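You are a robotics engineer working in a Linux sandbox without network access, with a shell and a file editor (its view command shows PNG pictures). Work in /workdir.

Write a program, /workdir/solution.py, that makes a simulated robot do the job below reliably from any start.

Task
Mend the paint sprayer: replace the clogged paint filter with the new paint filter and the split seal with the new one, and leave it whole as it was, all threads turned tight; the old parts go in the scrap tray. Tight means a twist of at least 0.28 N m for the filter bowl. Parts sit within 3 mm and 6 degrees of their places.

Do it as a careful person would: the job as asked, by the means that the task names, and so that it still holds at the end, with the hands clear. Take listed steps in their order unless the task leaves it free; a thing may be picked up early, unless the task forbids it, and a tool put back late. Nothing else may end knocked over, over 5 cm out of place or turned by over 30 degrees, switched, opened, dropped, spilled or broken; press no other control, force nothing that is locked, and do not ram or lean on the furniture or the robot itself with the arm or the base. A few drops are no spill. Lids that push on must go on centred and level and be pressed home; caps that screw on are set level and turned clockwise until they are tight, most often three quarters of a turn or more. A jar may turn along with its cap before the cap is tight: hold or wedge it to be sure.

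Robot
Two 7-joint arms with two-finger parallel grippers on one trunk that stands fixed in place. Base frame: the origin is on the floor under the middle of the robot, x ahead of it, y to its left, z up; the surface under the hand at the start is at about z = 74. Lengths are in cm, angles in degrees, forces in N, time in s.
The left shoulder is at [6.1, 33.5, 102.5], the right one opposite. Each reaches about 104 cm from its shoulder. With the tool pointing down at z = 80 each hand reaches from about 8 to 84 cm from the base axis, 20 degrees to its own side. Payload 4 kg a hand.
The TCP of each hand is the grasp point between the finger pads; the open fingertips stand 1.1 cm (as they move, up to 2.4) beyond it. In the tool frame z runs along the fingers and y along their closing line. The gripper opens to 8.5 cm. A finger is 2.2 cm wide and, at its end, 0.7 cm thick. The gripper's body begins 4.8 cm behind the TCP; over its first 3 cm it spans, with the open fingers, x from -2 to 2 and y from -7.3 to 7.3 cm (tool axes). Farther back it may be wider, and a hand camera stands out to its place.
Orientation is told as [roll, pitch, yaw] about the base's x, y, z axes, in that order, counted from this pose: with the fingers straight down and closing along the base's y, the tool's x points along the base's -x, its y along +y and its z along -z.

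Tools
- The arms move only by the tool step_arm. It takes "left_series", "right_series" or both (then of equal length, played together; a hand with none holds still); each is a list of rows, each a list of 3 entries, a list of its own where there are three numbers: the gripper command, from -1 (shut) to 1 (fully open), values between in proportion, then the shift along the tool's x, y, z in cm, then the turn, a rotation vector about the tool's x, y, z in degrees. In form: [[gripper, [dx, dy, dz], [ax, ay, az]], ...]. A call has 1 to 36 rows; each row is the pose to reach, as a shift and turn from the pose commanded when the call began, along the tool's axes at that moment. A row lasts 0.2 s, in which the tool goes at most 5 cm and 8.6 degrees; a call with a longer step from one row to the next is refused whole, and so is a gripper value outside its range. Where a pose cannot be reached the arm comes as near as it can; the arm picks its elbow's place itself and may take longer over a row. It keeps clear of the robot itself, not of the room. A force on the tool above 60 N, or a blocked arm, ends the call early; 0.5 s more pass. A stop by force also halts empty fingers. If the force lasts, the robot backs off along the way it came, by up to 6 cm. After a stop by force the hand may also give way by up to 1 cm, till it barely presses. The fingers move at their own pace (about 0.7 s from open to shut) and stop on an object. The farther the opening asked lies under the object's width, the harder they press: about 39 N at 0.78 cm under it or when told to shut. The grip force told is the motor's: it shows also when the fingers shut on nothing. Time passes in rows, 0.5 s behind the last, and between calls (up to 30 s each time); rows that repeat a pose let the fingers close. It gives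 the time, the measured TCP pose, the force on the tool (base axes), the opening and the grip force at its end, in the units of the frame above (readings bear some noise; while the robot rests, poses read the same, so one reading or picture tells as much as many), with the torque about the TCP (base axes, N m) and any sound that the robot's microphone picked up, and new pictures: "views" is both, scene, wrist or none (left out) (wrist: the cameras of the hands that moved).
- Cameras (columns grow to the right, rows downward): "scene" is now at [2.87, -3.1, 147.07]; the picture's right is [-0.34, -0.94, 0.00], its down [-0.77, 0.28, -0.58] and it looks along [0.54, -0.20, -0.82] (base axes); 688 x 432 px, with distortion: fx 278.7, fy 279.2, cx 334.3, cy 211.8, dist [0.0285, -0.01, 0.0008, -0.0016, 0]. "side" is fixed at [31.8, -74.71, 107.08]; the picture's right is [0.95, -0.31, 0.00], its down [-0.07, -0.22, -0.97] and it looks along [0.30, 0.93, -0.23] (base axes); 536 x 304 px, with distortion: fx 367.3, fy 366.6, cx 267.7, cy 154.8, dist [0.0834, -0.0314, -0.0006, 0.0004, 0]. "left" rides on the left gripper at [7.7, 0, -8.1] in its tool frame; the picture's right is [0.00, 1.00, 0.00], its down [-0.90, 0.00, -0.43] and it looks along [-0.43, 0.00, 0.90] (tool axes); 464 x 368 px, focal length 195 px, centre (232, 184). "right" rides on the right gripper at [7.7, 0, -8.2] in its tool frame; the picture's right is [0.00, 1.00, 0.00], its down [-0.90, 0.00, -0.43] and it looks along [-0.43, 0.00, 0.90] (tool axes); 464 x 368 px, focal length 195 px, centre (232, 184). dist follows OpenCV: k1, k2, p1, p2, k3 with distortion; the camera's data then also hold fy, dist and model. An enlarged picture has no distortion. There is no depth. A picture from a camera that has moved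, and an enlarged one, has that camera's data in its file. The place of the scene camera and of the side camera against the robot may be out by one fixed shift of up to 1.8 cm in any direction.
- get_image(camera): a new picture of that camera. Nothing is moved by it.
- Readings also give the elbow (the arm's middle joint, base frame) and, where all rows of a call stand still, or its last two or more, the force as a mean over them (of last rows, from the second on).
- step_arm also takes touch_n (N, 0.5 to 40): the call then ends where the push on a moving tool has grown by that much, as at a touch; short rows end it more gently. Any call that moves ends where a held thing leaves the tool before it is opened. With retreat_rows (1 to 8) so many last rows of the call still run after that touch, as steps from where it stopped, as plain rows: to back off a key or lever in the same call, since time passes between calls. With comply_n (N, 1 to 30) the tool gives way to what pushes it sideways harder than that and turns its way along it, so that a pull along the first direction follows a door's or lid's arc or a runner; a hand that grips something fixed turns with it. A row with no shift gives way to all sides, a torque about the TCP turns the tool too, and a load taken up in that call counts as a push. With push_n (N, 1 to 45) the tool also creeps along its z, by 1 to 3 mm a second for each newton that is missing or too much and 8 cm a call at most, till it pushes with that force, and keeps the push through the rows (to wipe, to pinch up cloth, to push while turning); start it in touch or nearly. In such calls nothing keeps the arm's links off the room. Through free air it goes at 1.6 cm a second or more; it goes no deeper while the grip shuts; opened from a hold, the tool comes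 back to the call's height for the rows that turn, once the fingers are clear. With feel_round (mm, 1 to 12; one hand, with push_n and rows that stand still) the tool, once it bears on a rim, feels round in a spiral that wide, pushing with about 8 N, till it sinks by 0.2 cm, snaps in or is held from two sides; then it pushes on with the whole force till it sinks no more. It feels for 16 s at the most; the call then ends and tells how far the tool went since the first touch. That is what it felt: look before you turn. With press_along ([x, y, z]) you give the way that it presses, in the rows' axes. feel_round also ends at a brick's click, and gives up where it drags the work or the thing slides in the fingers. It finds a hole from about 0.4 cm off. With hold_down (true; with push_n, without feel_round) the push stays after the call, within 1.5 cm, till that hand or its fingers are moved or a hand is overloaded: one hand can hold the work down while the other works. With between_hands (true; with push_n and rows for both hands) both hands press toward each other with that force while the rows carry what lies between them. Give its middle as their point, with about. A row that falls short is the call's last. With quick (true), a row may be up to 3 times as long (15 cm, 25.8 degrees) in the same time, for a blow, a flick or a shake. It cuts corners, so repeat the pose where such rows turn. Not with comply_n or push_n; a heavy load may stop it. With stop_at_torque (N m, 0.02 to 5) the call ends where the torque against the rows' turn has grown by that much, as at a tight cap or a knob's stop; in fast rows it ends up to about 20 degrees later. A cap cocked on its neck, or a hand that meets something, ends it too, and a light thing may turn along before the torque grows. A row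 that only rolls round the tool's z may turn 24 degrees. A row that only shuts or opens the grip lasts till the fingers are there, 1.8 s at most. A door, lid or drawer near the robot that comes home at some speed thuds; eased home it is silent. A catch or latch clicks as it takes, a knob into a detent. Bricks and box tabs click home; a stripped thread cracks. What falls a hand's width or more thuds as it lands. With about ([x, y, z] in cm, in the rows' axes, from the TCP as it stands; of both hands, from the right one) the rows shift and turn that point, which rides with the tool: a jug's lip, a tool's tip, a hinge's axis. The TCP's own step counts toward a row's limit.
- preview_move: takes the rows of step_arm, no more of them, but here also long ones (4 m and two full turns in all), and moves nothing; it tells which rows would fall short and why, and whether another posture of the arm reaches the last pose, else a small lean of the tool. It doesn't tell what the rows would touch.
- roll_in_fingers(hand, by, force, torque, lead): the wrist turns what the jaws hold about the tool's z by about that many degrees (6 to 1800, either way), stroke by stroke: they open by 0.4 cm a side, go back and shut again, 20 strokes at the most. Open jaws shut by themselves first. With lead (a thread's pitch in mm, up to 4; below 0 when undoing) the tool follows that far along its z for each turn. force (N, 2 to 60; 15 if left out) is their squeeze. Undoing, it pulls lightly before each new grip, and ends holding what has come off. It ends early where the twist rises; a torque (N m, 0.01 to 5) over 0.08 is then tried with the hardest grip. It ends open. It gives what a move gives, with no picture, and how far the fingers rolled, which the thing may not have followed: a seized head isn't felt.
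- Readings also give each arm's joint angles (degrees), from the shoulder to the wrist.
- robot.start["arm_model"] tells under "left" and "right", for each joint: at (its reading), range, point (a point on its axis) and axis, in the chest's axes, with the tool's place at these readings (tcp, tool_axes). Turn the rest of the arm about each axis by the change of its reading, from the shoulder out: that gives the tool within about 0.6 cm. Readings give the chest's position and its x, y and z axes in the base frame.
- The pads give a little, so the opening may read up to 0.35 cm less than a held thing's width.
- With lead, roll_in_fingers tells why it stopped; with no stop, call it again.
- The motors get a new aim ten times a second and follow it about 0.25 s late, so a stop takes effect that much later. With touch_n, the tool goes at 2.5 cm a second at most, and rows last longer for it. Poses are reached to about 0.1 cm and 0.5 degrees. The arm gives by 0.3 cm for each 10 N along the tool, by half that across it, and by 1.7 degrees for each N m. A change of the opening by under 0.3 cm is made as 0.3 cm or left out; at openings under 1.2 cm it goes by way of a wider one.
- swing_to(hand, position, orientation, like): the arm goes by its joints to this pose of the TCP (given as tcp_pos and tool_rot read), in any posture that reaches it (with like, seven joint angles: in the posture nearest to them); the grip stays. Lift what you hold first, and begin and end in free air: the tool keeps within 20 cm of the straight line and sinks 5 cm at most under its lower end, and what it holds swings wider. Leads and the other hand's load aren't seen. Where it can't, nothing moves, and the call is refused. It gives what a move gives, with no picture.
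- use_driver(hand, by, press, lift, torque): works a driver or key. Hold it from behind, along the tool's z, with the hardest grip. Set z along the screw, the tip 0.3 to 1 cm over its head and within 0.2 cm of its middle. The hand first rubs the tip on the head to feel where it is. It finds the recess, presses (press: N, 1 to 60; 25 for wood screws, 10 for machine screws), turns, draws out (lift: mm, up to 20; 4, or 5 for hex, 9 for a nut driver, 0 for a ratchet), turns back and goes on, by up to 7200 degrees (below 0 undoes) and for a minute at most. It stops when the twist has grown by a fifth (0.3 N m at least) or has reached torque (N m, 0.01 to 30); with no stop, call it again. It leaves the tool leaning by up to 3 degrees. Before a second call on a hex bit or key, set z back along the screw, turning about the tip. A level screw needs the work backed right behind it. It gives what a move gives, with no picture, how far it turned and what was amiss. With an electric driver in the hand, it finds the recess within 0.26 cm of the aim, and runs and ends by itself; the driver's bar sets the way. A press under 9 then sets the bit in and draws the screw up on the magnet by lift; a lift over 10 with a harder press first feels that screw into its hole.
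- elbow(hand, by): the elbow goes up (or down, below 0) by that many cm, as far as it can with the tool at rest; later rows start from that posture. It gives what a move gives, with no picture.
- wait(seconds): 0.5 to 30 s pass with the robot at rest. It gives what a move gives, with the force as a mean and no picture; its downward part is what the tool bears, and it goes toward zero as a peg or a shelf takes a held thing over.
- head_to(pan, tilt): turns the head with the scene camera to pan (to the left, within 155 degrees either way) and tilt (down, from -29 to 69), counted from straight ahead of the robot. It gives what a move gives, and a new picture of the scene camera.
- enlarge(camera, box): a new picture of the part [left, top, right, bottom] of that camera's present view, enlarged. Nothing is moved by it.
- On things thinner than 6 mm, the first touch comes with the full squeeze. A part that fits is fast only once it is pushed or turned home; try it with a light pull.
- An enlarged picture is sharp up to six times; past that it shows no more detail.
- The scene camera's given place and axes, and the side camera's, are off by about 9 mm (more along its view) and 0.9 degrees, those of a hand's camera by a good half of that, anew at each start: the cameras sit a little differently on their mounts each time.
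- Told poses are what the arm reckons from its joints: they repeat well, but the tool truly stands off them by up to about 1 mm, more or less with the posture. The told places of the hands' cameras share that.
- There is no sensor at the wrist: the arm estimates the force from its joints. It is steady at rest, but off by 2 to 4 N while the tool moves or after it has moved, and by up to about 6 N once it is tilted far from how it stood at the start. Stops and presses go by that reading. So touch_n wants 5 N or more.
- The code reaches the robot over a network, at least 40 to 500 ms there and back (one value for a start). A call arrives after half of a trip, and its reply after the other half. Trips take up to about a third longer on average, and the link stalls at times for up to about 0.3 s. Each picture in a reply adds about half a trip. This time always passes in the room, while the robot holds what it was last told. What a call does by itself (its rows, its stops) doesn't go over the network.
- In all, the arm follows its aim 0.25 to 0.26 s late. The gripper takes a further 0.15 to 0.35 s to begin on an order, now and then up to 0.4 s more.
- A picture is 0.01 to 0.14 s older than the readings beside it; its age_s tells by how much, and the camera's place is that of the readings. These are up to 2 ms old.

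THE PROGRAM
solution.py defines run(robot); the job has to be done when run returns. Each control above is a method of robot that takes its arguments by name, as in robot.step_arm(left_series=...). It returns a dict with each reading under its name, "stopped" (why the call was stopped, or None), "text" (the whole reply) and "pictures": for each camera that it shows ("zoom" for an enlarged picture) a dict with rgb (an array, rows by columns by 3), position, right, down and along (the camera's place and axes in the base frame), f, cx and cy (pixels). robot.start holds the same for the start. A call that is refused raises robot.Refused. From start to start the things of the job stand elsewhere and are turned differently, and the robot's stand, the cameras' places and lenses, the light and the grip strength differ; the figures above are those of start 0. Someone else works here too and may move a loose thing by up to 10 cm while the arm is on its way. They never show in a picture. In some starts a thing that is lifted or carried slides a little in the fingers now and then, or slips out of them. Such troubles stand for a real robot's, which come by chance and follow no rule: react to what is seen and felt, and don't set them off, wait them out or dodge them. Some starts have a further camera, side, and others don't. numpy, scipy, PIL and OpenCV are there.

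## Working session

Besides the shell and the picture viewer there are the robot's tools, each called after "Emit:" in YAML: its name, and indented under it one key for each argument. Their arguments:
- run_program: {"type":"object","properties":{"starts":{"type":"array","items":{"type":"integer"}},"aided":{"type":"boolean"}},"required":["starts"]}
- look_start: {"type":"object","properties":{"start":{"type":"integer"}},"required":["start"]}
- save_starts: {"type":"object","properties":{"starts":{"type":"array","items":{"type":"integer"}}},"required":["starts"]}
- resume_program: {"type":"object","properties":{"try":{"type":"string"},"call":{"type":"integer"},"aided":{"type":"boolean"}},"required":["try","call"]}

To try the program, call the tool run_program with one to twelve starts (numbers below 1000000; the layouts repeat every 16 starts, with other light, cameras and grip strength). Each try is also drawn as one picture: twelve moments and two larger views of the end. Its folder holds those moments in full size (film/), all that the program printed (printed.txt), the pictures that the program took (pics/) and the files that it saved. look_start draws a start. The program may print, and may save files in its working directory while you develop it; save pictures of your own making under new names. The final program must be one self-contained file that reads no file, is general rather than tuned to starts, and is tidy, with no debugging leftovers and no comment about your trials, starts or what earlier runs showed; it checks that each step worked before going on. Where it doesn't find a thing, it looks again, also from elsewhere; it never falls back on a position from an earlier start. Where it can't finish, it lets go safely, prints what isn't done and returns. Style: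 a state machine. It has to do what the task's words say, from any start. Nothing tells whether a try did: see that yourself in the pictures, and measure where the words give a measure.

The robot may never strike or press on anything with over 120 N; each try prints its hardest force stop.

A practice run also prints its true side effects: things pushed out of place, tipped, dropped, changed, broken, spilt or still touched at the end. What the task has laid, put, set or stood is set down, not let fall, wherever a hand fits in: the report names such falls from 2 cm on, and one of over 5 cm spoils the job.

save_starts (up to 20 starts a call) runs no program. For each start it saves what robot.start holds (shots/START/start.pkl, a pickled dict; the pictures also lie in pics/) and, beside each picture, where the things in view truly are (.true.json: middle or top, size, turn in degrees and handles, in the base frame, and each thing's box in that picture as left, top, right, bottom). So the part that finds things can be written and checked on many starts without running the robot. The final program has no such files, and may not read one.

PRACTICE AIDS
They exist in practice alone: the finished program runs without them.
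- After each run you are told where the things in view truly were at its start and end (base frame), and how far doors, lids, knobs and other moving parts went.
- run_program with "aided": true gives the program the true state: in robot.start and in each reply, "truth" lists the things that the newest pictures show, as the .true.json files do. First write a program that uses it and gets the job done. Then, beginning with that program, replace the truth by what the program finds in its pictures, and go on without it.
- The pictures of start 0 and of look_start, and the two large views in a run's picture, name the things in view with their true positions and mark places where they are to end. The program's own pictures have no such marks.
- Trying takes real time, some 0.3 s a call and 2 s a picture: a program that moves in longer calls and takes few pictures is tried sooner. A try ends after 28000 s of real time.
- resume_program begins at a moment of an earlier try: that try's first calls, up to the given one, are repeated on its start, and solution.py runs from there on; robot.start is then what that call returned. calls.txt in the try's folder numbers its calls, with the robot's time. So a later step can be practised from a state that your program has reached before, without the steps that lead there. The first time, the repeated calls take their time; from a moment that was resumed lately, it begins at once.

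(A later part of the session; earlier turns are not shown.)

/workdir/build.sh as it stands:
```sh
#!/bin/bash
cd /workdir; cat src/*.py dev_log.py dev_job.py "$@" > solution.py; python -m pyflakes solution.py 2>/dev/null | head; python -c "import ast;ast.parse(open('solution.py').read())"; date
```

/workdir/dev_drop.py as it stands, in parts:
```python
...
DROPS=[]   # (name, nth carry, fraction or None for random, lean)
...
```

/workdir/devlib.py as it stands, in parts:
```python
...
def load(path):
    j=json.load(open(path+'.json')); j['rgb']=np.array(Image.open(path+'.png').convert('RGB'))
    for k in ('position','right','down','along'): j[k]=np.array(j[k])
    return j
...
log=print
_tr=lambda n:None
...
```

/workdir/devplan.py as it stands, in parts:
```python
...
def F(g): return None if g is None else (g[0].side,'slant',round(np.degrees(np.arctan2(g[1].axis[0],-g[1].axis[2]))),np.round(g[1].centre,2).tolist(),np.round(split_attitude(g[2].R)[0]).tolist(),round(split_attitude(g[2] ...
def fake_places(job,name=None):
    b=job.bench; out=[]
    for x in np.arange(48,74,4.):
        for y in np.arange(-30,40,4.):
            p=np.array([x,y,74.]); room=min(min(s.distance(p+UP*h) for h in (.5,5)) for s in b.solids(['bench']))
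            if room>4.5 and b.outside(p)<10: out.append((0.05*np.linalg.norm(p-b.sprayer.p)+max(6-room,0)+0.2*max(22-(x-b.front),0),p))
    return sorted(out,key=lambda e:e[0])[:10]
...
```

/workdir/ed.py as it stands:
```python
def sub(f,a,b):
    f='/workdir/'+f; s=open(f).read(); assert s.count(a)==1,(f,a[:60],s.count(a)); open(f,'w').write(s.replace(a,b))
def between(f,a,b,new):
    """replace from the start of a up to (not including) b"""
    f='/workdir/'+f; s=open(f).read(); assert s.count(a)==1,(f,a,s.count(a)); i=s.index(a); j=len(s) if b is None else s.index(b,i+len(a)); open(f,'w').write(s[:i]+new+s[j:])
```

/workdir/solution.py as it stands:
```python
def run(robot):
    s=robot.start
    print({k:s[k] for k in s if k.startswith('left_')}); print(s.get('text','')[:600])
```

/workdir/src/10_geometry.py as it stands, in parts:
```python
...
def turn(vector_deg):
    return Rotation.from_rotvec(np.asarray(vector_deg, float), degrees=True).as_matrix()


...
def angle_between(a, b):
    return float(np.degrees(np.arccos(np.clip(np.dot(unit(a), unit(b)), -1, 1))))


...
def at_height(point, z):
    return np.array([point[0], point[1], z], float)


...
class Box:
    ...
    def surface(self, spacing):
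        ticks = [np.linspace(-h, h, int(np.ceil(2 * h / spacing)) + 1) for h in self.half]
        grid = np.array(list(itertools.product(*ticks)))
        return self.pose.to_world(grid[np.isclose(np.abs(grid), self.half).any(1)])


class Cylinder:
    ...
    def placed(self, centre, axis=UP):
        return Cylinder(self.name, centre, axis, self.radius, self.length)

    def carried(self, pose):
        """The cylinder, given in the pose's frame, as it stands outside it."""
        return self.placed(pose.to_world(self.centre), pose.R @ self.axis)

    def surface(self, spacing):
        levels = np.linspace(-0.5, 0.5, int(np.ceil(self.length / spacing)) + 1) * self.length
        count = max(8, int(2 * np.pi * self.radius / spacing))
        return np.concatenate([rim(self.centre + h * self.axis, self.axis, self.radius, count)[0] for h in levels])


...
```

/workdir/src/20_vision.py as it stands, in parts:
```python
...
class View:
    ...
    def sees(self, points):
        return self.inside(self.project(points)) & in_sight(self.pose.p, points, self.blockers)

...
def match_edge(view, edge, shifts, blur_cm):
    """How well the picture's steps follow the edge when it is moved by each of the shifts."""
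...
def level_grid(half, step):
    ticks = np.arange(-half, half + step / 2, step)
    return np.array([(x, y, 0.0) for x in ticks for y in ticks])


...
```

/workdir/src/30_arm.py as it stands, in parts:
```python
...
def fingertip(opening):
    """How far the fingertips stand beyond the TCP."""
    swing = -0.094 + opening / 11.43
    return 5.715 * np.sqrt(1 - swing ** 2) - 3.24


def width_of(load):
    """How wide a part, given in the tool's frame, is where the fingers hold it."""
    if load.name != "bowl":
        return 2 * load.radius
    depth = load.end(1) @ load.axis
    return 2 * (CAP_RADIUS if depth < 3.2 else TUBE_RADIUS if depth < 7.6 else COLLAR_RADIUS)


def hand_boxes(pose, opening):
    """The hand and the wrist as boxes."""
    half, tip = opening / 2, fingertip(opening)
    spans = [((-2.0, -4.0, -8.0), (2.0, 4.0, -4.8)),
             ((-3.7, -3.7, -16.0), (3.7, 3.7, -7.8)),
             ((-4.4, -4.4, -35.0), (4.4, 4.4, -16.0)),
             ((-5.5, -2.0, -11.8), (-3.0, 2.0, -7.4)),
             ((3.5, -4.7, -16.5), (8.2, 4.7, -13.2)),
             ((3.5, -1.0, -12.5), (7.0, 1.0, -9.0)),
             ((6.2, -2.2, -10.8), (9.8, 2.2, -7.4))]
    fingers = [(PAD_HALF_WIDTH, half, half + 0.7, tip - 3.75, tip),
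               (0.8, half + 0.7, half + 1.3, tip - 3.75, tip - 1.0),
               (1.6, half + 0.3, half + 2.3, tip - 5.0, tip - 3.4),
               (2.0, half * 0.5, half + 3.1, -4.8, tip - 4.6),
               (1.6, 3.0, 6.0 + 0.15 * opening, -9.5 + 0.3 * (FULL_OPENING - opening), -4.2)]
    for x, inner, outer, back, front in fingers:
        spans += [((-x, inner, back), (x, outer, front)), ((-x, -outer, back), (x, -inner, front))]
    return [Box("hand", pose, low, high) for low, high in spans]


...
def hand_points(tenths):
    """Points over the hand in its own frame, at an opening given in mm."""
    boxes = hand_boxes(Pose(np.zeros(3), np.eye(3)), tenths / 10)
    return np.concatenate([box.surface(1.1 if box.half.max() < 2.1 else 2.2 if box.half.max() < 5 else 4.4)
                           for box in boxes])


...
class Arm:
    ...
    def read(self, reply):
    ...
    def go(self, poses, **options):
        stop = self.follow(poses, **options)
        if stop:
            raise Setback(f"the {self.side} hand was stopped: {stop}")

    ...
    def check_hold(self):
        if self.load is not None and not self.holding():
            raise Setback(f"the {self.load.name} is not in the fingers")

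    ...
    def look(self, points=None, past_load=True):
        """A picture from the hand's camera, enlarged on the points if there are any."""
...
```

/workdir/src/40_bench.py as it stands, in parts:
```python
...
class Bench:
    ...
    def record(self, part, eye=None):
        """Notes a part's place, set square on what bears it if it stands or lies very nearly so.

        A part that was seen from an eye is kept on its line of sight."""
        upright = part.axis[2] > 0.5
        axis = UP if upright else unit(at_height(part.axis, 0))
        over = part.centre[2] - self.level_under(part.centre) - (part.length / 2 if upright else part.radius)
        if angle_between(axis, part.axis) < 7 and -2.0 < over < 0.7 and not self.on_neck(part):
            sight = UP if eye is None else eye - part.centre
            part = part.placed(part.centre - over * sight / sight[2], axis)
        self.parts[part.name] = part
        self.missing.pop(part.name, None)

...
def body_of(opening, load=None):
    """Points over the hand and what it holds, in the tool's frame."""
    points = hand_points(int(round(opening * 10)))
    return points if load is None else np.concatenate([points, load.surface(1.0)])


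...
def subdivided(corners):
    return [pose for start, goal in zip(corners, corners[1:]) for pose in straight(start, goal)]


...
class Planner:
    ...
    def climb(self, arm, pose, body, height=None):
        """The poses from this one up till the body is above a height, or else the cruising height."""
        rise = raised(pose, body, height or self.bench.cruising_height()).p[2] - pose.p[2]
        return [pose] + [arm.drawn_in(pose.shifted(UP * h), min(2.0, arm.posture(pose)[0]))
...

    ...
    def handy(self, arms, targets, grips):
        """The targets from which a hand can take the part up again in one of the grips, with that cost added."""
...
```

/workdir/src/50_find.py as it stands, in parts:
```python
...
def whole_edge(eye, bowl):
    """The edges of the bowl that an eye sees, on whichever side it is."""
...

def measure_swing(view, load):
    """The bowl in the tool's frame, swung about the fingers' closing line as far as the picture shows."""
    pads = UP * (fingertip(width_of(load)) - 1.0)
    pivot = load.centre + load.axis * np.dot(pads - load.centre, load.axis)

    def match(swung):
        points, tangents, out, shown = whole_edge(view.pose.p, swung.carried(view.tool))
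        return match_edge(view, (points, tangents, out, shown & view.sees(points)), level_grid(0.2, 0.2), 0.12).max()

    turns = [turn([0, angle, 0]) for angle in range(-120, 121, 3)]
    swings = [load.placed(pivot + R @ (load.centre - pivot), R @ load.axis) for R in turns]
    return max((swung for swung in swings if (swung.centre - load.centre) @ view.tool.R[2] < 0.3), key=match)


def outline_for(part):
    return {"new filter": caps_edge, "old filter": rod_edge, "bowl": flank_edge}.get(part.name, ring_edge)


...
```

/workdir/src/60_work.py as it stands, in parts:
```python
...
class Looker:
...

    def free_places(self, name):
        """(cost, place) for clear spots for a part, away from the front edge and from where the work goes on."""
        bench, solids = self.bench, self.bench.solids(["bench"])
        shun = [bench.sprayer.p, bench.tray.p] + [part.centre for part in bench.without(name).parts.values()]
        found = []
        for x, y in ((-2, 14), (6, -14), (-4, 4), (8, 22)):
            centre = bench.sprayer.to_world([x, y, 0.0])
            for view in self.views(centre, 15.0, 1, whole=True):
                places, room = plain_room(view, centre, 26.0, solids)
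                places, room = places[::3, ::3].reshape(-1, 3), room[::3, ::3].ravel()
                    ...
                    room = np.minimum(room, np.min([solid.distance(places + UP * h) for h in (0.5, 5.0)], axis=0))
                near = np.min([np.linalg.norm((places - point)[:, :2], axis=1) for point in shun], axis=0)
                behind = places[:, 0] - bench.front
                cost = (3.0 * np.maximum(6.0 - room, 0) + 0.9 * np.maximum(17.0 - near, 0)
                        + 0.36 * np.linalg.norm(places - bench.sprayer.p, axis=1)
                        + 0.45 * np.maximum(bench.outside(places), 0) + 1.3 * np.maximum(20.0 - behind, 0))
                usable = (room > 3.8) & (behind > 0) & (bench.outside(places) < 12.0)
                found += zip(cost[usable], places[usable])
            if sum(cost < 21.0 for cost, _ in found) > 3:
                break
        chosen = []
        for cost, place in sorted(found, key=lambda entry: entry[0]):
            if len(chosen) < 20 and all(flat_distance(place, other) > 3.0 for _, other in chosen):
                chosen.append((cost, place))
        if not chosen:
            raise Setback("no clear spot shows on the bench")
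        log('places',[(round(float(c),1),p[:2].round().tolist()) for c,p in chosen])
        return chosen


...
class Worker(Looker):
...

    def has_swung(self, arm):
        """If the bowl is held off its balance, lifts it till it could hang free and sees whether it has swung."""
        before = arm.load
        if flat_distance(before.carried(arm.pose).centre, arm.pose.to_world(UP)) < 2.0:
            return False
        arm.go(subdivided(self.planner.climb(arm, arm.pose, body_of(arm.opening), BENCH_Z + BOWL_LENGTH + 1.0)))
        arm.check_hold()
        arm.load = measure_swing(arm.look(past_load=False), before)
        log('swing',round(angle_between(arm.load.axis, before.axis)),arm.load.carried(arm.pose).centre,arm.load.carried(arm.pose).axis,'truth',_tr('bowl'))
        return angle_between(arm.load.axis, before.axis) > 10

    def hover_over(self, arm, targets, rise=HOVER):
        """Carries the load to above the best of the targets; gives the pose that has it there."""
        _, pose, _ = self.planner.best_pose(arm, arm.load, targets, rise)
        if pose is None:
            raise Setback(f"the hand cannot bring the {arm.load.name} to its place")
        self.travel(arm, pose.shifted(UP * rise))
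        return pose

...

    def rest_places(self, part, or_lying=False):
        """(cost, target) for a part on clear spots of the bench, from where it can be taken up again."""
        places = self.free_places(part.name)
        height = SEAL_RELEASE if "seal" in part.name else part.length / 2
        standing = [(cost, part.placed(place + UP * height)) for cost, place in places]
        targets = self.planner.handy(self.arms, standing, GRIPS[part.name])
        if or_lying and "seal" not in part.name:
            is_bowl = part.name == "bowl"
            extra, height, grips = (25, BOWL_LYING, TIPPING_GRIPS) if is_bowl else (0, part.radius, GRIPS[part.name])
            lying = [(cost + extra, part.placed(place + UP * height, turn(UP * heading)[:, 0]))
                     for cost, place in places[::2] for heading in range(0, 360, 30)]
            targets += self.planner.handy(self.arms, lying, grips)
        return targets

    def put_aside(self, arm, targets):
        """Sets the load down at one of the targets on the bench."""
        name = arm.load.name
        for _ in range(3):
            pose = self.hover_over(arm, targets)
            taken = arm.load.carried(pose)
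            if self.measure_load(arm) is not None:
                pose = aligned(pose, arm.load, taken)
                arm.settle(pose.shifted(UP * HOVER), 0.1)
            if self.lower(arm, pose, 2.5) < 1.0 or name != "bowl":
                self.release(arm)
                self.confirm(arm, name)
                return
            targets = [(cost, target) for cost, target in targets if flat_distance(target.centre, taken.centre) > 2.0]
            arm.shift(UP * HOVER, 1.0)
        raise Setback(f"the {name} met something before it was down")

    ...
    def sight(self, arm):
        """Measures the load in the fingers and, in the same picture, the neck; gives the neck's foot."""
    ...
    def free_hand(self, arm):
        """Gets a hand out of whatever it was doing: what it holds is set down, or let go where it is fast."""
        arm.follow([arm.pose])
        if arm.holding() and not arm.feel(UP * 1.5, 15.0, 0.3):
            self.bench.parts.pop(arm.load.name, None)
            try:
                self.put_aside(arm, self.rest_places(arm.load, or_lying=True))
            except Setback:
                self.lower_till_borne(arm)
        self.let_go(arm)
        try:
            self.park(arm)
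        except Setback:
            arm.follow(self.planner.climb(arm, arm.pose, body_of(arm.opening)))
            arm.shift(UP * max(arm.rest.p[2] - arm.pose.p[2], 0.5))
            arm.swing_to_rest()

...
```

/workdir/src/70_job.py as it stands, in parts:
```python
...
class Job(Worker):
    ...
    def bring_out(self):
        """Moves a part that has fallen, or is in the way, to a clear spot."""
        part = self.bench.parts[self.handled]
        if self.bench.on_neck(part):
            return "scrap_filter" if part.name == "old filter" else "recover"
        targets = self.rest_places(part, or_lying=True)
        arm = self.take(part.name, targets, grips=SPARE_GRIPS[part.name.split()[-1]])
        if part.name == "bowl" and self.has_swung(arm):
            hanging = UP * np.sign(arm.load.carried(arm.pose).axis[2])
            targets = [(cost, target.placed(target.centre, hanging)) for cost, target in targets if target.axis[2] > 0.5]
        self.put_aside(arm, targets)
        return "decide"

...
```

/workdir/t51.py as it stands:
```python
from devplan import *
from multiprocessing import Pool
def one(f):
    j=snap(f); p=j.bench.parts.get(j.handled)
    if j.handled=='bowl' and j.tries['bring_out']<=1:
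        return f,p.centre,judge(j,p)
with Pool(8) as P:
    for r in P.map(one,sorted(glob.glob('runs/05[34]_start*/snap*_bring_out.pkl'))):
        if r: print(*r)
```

```bash
cd /workdir && for d in $(ls -d runs/06*_* 2>/dev/null); do echo == $d; grep -vE "places|STATE decide" $d/log.txt | cut -c1-200; done
```

```text
== runs/060_start4
[ 94    0.0   0.9] STATE bring_out
[ 97  326.8   7.2] GRIP bowl left slant 105 centre [4.15 0.   2.74] at [70.15  5.37 78.07] lean [  1. -15.] hd -176 posture [ 10.5  47.9 -45.   24.2] risk 7.1 part [74.87  5.66 76.49] truth ([75.0, 5.
[100  339.0   7.4] see bowl [75.01  5.8  76.55] [ 1.    0.08 -0.01] 0.84 1 truth ([75.0, 5.8, 76.6], 92)
[110  355.4   7.4] TAKEN bowl 10.1 5.2
[112  356.7   7.8] swing 30 [74.41  5.77 84.3 ] [ 0.86  0.06 -0.5 ] truth ([74.4, 5.8, 84.4], 124)
[114  365.8   8.2] HOVER bowl [52.69 -3.44 79.4 ] [-0. -0. -1.] lean [ 12. -43.] hd 15 posture [24.1 56.2 48.5 74.8] risk 0.0 open 5.2
[115  365.8   8.2] see bowl [52.21 -3.79 83.89] [-0. -0. -1.] 0.62 1 truth ([52.5, -3.5, 83.9], 176)
[122  378.0   8.2] LOWER gap 0.1 F [-0.4 -2.5  1.2] open 5.2
[125  381.9   8.3] see bowl [53.36 -3.02 79.5 ] [-0. -0. -1.] 0.7 1 truth ([53.4, -3.0, 79.4], 180)
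[125  381.9   8.3] STATE bring_out
[127  387.5  16.1] GRIP bowl left slant 135 centre [-0.14  0.    0.79] at [52.72 -3.19 79.96] lean [ 12. -43.] hd 15 posture [24.2 53.6 42.3 80.5] risk 0.0 part [53.36 -3.02 79.5 ] truth ([53.4, -3.0,
[130  402.6  16.2] see bowl [53.9  -3.02 79.5 ] [-0. -0. -1.] 0.67 1 truth ([53.4, -3.0, 79.4], 180)
[136  413.0  16.2] TAKEN bowl 5.9 4.64
[137  417.3  16.4] HOVER bowl [45.49  0.16 76.6 ] [-0.5  -0.87  0.  ] lean [-39.  23.] hd 60 posture [ 21.1  54.1 136.1  42.4] risk 0.4 open 4.64
[138  417.3  16.7] see bowl [45.65  0.33 81.48] [-0.52 -0.85  0.05] 0.67 1 truth ([45.5, 0.1, 81.6], 90)
[146  430.9  16.7] LOWER gap 0.04 F [ 0.2  0.7 -0.4] open 4.6
[149  434.5  17.0] see bowl [45.06  0.22 76.25] [-0.47 -0.88  0.02] 0.48 1 truth ([45.1, 0.1, 76.6], 91)
[149  434.5  17.0] STATE find_part
[151  438.8  22.7] see bowl [45.08  0.14 76.17] [-0.48 -0.88  0.  ] 0.77 10 truth ([45.1, 0.1, 76.6], 91)
[153  447.2  28.3] see bowl [45.24  0.09 76.4 ] [-0.5  -0.86  0.  ] 0.86 10 truth ([45.1, 0.1, 76.6], 91)
[153  447.2  28.3] STATE bring_out
[155  456.8  53.1] GRIP bowl left slant 45 centre [-0.14  0.    1.07] at [44.76 -0.66 77.15] lean [ 39. -23.] hd 60 posture [13.7 81.  32.5 46.5] risk 0.6 part [45.19  0.09 76.49] truth ([45.1, 0.1, 7
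[158  487.8  53.2] see bowl [45.22  0.16 76.55] [-0.5  -0.86 -0.  ] 0.57 1 truth ([45.1, 0.1, 76.6], 91)
[170  505.6  53.3] TAKEN bowl 4.5 4.4
[172  513.1  53.7] HOVER bowl [52.69 -3.44 79.4 ] [0. 0. 1.] lean [ 32. -32.] hd -135 posture [  12.5   76.6 -133.4   55.1] risk 0.0 open 4.4
[173  513.1  54.8] see bowl [52.67 -3.44 83.93] [-0.  0.  1.] 0.92 1 truth ([52.7, -3.5, 83.9], 1)
[179  525.3  54.8] LOWER gap -0.0 F [-1.3 -1.6  3.3] open 4.4
[182  529.0  55.9] see bowl [52.66 -3.54 79.36] [-0. -0.  1.] 0.91 1 truth ([52.7, -3.6, 79.4], 0)
[182  529.0  55.9] STATE scrap_filter
[182  529.0  55.9] END at [52.66 -3.54 79.4 ] [0. 0. 1.] truth ([52.7, -3.6, 79.4], 0)
[182  529.0  55.9] PRINT Not done: the clogged filter is not in the tray; the split seal is not in the tray; the new seal is not fitted; the new filter is not fitted; the bowl is not on; the bowl is n
== runs/061_start2
[119    0.0   1.0] STATE bring_out
[130  462.7   7.6] GRIP bowl left slant 135 centre [3.04 0.   4.67] at [73.16 33.63 77.6 ] lean [-34. -33.] hd 155 posture [ 19.5  34.  105.2  70. ] risk 17.2 part [77.66 30.54 76.49] truth ([77.9, 30
[133  473.6   7.7] see bowl [77.86 30.54 76.47] [ 0.86 -0.51 -0.01] 0.71 1 truth ([77.9, 30.6, 76.6], 91)
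[141  485.9   7.7] TAKEN bowl 10.9 5.38
[143  487.3   8.2] swing 75 [74.46 31.91 83.36] [ 0.11 -0.33 -0.94] truth ([76.5, 31.8, 84.3], 145)
[144  493.1   8.3] POSTURE left [65.98 35.27 89.94] [37.8, 62.3, 65.7, 64.6, -25.8, 74.4, -76.5] [  10.   79. -116.   39.]
[144  493.1   8.3] HOVER bowl [66.09 36.03 79.4 ] [-0.  0. -1.] lean [30.  0.] hd -90 posture [  11.2   75.  -120.6   40.6] risk 1.0 open 5.3
[145  493.1   8.3] see bowl [66.11 36.21 83.9 ] [-0. -0. -1.] 0.51 1 truth ([65.9, 37.0, 84.1], 171)
[151  503.1   8.3] LOWER gap 0.1 F [1.1 1.2 0. ] open 5.3
[154  506.6   8.3] see bowl [65.94 36.69 79.5 ] [-0. -0. -1.] 0.12 1 truth ([65.7, 38.2, 79.4], 180)
[154  506.6   8.3] STATE find_part
[156  510.1  13.7] see bowl [65.7  38.14 79.4 ] [-0. -0. -1.] 0.71 6 truth ([65.7, 38.2, 79.4], 180)
[158  518.5  17.2] see bowl [65.55 38.05 79.4 ] [-0. -0. -1.] 0.67 5 truth ([65.7, 38.2, 79.4], 180)
[158  518.5  17.2] STATE bring_out
[168  544.6  24.3] GRIP bowl left slant -135 centre [-3.04  0.    3.97] at [65.72 37.41 84.36] lean [43. 12.] hd -75 posture [   5.8   95.4 -130.6   46.8] risk 3.2 part [65.55 38.05 79.4 ] truth ([65.
[170  557.6  24.4] POSTURE left [65.65 37.4  88.74] [35.3, 84.3, 98.0, 47.1, -45.7, 99.1, -84.9] [   5.   99. -127.   47.]
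[171  557.6  24.4] see bowl [65.67 38.29 79.4 ] [-0. -0. -1.] 0.63 1 truth ([65.7, 38.2, 79.4], 180)
[181  571.5  24.4] TAKEN bowl 10.4 5.34
[182  577.2  24.7] HOVER bowl [ 67.74 -14.37  76.6 ] [-0. -1.  0.] lean [-45.   0.] hd -90 posture [  8.2  49.6 -78.8  44.7] risk 3.0 open 5.19
[183  577.2  24.9] see bowl [ 67.69 -14.31  81.2 ] [ 0. -1.  0.] 0.0 1 truth ([67.7, -13.9, 79.0], 126)
[189  587.8  24.9] LOWER gap 0.11 F [-3.3  0.   2.1] open 5.19
[192  591.5  25.2] see bowl [ 67.67 -13.91  76.19] [ 0.03 -1.    0.01] 0.41 1 truth ([67.8, -14.3, 76.6], 91)
[192  591.5  25.2] STATE find_part
[196  604.5  30.7] see bowl [ 67.75 -14.2   76.01] [ 0.02 -1.    0.  ] 0.77 8 truth ([67.8, -14.3, 76.6], 91)
[198  613.2  35.7] see bowl [ 67.96 -14.18  76.25] [ 0.01 -1.   -0.03] 0.72 10 truth ([67.8, -14.3, 76.6], 91)
[198  613.2  35.8] STATE bring_out
[201  623.4  47.6] GRIP bowl right slant -60 centre [0.17 0.   1.73] at [ 67.84 -15.19  77.9 ] lean [30.  0.] hd -89 posture [  11.7   54.9 -102.3   24.4] risk 9.9 part [ 67.82 -14.18  76.49] truth ([
[205  643.8  47.8] see bowl [ 67.8  -14.26  76.49] [ 0.01 -1.    0.  ] 0.69 1 truth ([67.8, -14.3, 76.6], 91)
[211  654.3  47.8] TAKEN bowl 4.4 4.37
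[212  661.3  48.2] POSTURE right [55.83 34.74 84.9 ] [90.6, 80.6, 66.2, 56.7, -19.5, 26.9, 121.7] [  8.  50. -71.  88.]
[212  661.3  48.2] HOVER bowl [57.3  35.22 79.4 ] [-0. -0.  1.] lean [ 16. -58.] hd 15 posture [  7.4  50.1 -67.   90.7] risk 15.2 open 4.37
[213  661.3  48.5] see bowl [57.51 35.31 83.82] [0.05 0.01 1.  ] 0.79 1 truth ([57.2, 35.1, 84.1], 2)
[220  673.9  48.5] LOWER gap -0.23 F [ 1.5  3.8 -2.6] open 4.37
[223  677.4  48.8] see bowl [57.19 35.3  79.19] [-0.05 -0.01  1.  ] 0.79 1 truth ([57.1, 35.2, 79.4], 0)
[223  677.4  48.8] STATE scrap_filter
[223  677.4  48.8] END at [56.13 34.97 79.4 ] [0. 0. 1.] truth ([57.1, 35.2, 79.4], 0)
[223  677.4  48.8] PRINT Not done: the clogged filter is not in the tray; the split seal is not in the tray; the new seal is not fitted; the new filter is not fitted; the bowl is not on; the bowl is n
```

```bash
cd /workdir && python - <<'E'
from ed import *
sub('src/30_arm.py','''def hand_boxes(pose, opening):''','''def may_swing(load):
    """Whether a load is heavy and held off its balance."""
    return load.name == "bowl" and abs(load.centre[0]) > 2.0


def swings(load, angles):
    """The load as it would sit after swinging by each of the angles about the fingers' closing line."""
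    pads = UP * (fingertip(width_of(load)) - 1.0)
    pivot = load.centre + load.axis * np.dot(pads - load.centre, load.axis)
    turns = [turn([0, angle, 0]) for angle in angles]
    return [load.placed(pivot + R @ (load.centre - pivot), R @ load.axis) for R in turns]


def hand_boxes(pose, opening):''')
sub('src/40_bench.py','''    """Points over the hand and what it holds, in the tool's frame."""
    points = hand_points(int(round(opening * 10)))
    return points if load is None else np.concatenate([points, load.surface(1.0)])
''','''    """Points over the hand and what it holds, wherever that may swing, in the tool's frame."""
    loads = [] if load is None else swings(load, range(-90, 91, 30)) if may_swing(load) else [load]
    return np.concatenate([hand_points(int(round(opening * 10)))] + [load.surface(1.0) for load in loads])
''')
sub('src/40_bench.py','''        A part that was seen from an eye is kept on its line of sight."""''','''        A part that was seen from an eye well above it is kept on its line of sight."""''')
sub('src/40_bench.py','''            sight = UP if eye is None else eye - part.centre
''','''            sight = UP if eye is None or angle_between(eye - part.centre, UP) > 55 else eye - part.centre
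''')
between('src/50_find.py','def measure_swing(view, load):','def outline_for(part):','''def measure_swing(view, load):
    """The bowl in the tool's frame, swung down as far as the picture shows."""
    def match(swung):
        points, tangents, out, shown = whole_edge(view.pose.p, swung.carried(view.tool))
        return match_edge(view, (points, tangents, out, shown & view.sees(points)), level_grid(0.2, 0.2), 0.12).max()

    return max((swung for swung in swings(load, range(-120, 121, 3))
                if (swung.centre - load.centre) @ view.tool.R[2] < 0.3), key=match)


''')
between('src/60_work.py','    def has_swung(self, arm):','    def hover_over(','''    def has_swung(self, arm):
        """Lifts the bowl till it could hang free, and sees whether it has swung in the fingers."""
        before = arm.load
        arm.go(subdivided(self.planner.climb(arm, arm.pose, body_of(arm.opening, before), BENCH_Z + HOVER)))
        arm.check_hold()
        arm.load = measure_swing(arm.look(past_load=False), before)
        log('swing',round(angle_between(arm.load.axis, before.axis)),arm.load.carried(arm.pose).centre,arm.load.carried(arm.pose).axis,'truth',_tr('bowl'))
        return angle_between(arm.load.axis, before.axis) > 10

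''')
sub('src/70_job.py','''        if part.name == "bowl" and self.has_swung(arm):
            hanging = UP * np.sign(arm.load.carried(arm.pose).axis[2])
            targets = [(cost, target.placed(target.centre, hanging)) for cost, target in targets if target.axis[2] > 0.5]
''','''        if may_swing(arm.load) and self.has_swung(arm):
            axis = UP * np.sign(arm.load.carried(arm.pose).axis[2])
            targets = [(cost, target.placed(target.centre, axis)) for cost, target in targets if target.axis[2] > 0.5]
''')
sub('src/60_work.py','''    def free_places(self, name):
        """(cost, place) for clear spots for a part, away from the front edge and from where the work goes on."""''','''    def free_places(self, name, all_round):
        """(cost, place) for clear spots for a part, away from the front edge and from where the work goes on.

        Unless all_round, the search ends with the first picture that shows good ones."""''')
sub('src/60_work.py','if sum(cost < 21.0 for cost, _ in found) > 3:','if not all_round and sum(cost < 21.0 for cost, _ in found) > 3:')
sub('src/60_work.py','if len(chosen) < 20 and','if len(chosen) < 40 and')
between('src/60_work.py','    def rest_places(self','    def put_aside(','''    def rest_places(self, part, any_way=False):
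        """(cost, target) for a part on clear spots of the bench, from where it can be taken up again.

        With any_way, it may be anywhere round the sprayer, and may lie."""
        height = SEAL_RELEASE if "seal" in part.name else part.length / 2
        standing = [(cost, part.placed(place + UP * height)) for cost, place in self.free_places(part.name, any_way)]
        targets = sorted(self.planner.handy(self.arms, standing, GRIPS[part.name]), key=lambda entry: entry[0])
        if any_way and "seal" not in part.name:
            height, grips = (BOWL_LYING, TIPPING_GRIPS) if part.name == "bowl" else (part.radius, GRIPS[part.name])
            lying = [(2 * cost, part.placed(at_height(target.centre, BENCH_Z + height), turn(UP * heading)[:, 0]))
                     for cost, target in targets[:10] for heading in range(0, 360, 30)]
            targets += self.planner.handy(self.arms, lying, grips)
        return targets

''')
import re
for f in ('src/60_work.py','src/70_job.py'):
    s=open(f).read().replace('or_lying=True','any_way=True'); open(f,'w').write(s)
s=open('devplan.py').read().replace('def fake_places(job,name=None):','def fake_places(job,name=None,all_round=True):').replace('out.append((0.05*','out.append((15+0.15*').replace('+max(6-room,0)+0.2*max(22','+3*max(6-room,0)+1.3*max(20').replace('[:10]','[:30]'); open('devplan.py','w').write(s)
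E
grep -n "or_lying" src/*.py; time python t51.py | cut -c1-230
```

```text
runs/053_start0/snap_103_bring_out.pkl [63.14 10.61 78.71] ('NONE', [], 37)
runs/053_start11/snap_101_bring_out.pkl [69.54  1.   77.64] (('right', 'slant', -60, [3.55, 0.0, 3.68], [18.0, 3.0, 0.0], -79), 'depth', np.float64(0.5), 'stand', array([ 64. , -14. ,  79.4]), 'risk', 2, 86)
runs/053_start2/snap_119_bring_out.pkl [77.66 30.54 76.49] (('left', 'slant', 120, [3.72, 0.0, 3.78], [-27.0, -19.0, 0.0], 153), 'depth', np.float64(10.5), 'lay', array([ 68. , -14. ,  76.6]), 'risk', 13, 16)
runs/053_start3/snap_96_bring_out.pkl [74.01 -6.14 76.49] (('right', 'slant', 105, [-0.19, 0.0, 1.58], [-6.0, -14.0, 0.0], 156), 'depth', np.float64(5.6), 'lay', array([ 56. , -10. ,  76.6]), 'risk', 5, 46)
runs/053_start4/snap_94_bring_out.pkl [74.87  5.66 76.49] (('right', 'slant', 105, [-0.19, 0.0, 1.58], [16.0, -14.0, 0.0], -178), 'depth', np.float64(5.6), 'lay', array([ 68. , -18. ,  76.6]), 'risk', 4, 48)
runs/053_start6/snap_101_bring_out.pkl [71.03 -2.98 77.27] (('right', 'slant', -60, [3.55, 0.0, 3.68], [21.0, -3.0, 0.0], -54), 'depth', np.float64(0.5), 'stand', array([ 68. , -18. ,  79.4]), 'risk', 3, 61)
runs/053_start7/snap_128_bring_out.pkl [80.49 33.78 76.49] ('NONE', [], 33)
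runs/053_start9/snap_132_bring_out.pkl [80.86 -6.63 76.49] (('left', 'slant', -45, [0.14, 0.0, 1.77], [-41.0, -20.0, 0.0], 116), 'depth', np.float64(4.0), 'stand', array([ 64. , -18. ,  79.4]), 'risk', 5, 43)
runs/054_start2/snap_230_bring_out.pkl [68.77 11.97 76.89] (('right', 'slant', -60, [3.55, 0.0, 3.68], [30.0, 4.0, 0.0], -82), 'depth', np.float64(0.5), 'stand', array([ 72. , -14. ,  79.4]), 'risk', 16, 39)
runs/054_start300/snap_118_bring_out.pkl [51.29 -0.85 76.49] (('right', 'slant', 60, [-3.55, 0.0, 3.68], [-25.0, -21.0, 0.0], -78), 'depth', np.float64(0.5), 'stand', array([ 68. , -22. ,  79.4]), 'risk', 2, 64)
runs/054_start303/snap_134_bring_out.pkl [82.83  2.36 76.49] (('right', 'slant', 45, [-0.14, 0.0, 1.07], [1.0, -45.0, 0.0], 1), 'depth', np.float64(4.5), 'stand', array([68. ,  6. , 79.4]), 'risk', 2, 44)
runs/054_start304/snap_87_bring_out.pkl [73.14  7.83 76.49] (('right', 'slant', 90, [-0.2, 0.0, 1.63], [30.0, -2.0, 0.0], 176), 'depth', np.float64(5.2), 'lay', array([ 64. , -18. ,  76.6]), 'risk', 6, 37)
runs/054_start305/snap_90_bring_out.pkl [74.45  6.99 76.49] (('right', 'slant', 105, [-0.19, 0.0, 1.58], [12.0, -17.0, 0.0], 170), 'depth', np.float64(5.6), 'lay', array([ 64. , -18. ,  76.6]), 'risk', 3, 54)
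runs/054_start309/snap_215_bring_out.pkl [61.15 -8.69 76.49] (('right', 'slant', 60, [3.72, 0.0, -0.52], [32.0, 10.0, 0.0], 79), 'depth', np.float64(8.9), 'lay', array([ 64. , -22. ,  76.6]), 'risk', 10, 44)
runs/054_start314/snap_211_bring_out.pkl [68.37  2.15 76.49] (('right', 'slant', -75, [0.19, 0.0, 1.68], [13.0, -17.0, 0.0], 171), 'depth', np.float64(4.8), 'lay', array([ 64. , -18. ,  76.6]), 'risk', 1, 62)
runs/054_start8/snap_217_bring_out.pkl [72.87  7.25 76.49] (('right', 'slant', 105, [-0.19, 0.0, 1.58], [16.0, -14.0, 0.0], -178), 'depth', np.float64(5.6), 'lay', array([ 68. , -18. ,  76.6]), 'risk', 1, 45)
real	1m49.397s
user	3m35.261s
sys	0m0.177s
```

```bash
cd /workdir && cat > x_small.py <<'E'
_run=run
def run(robot):
    for n in ('old filter','old seal','new seal','new filter'): DROPS.append((n,1,None,0))
    _run(robot)
E
./build.sh dev_drop.py x_small.py
```

```text
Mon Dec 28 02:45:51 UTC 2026
```

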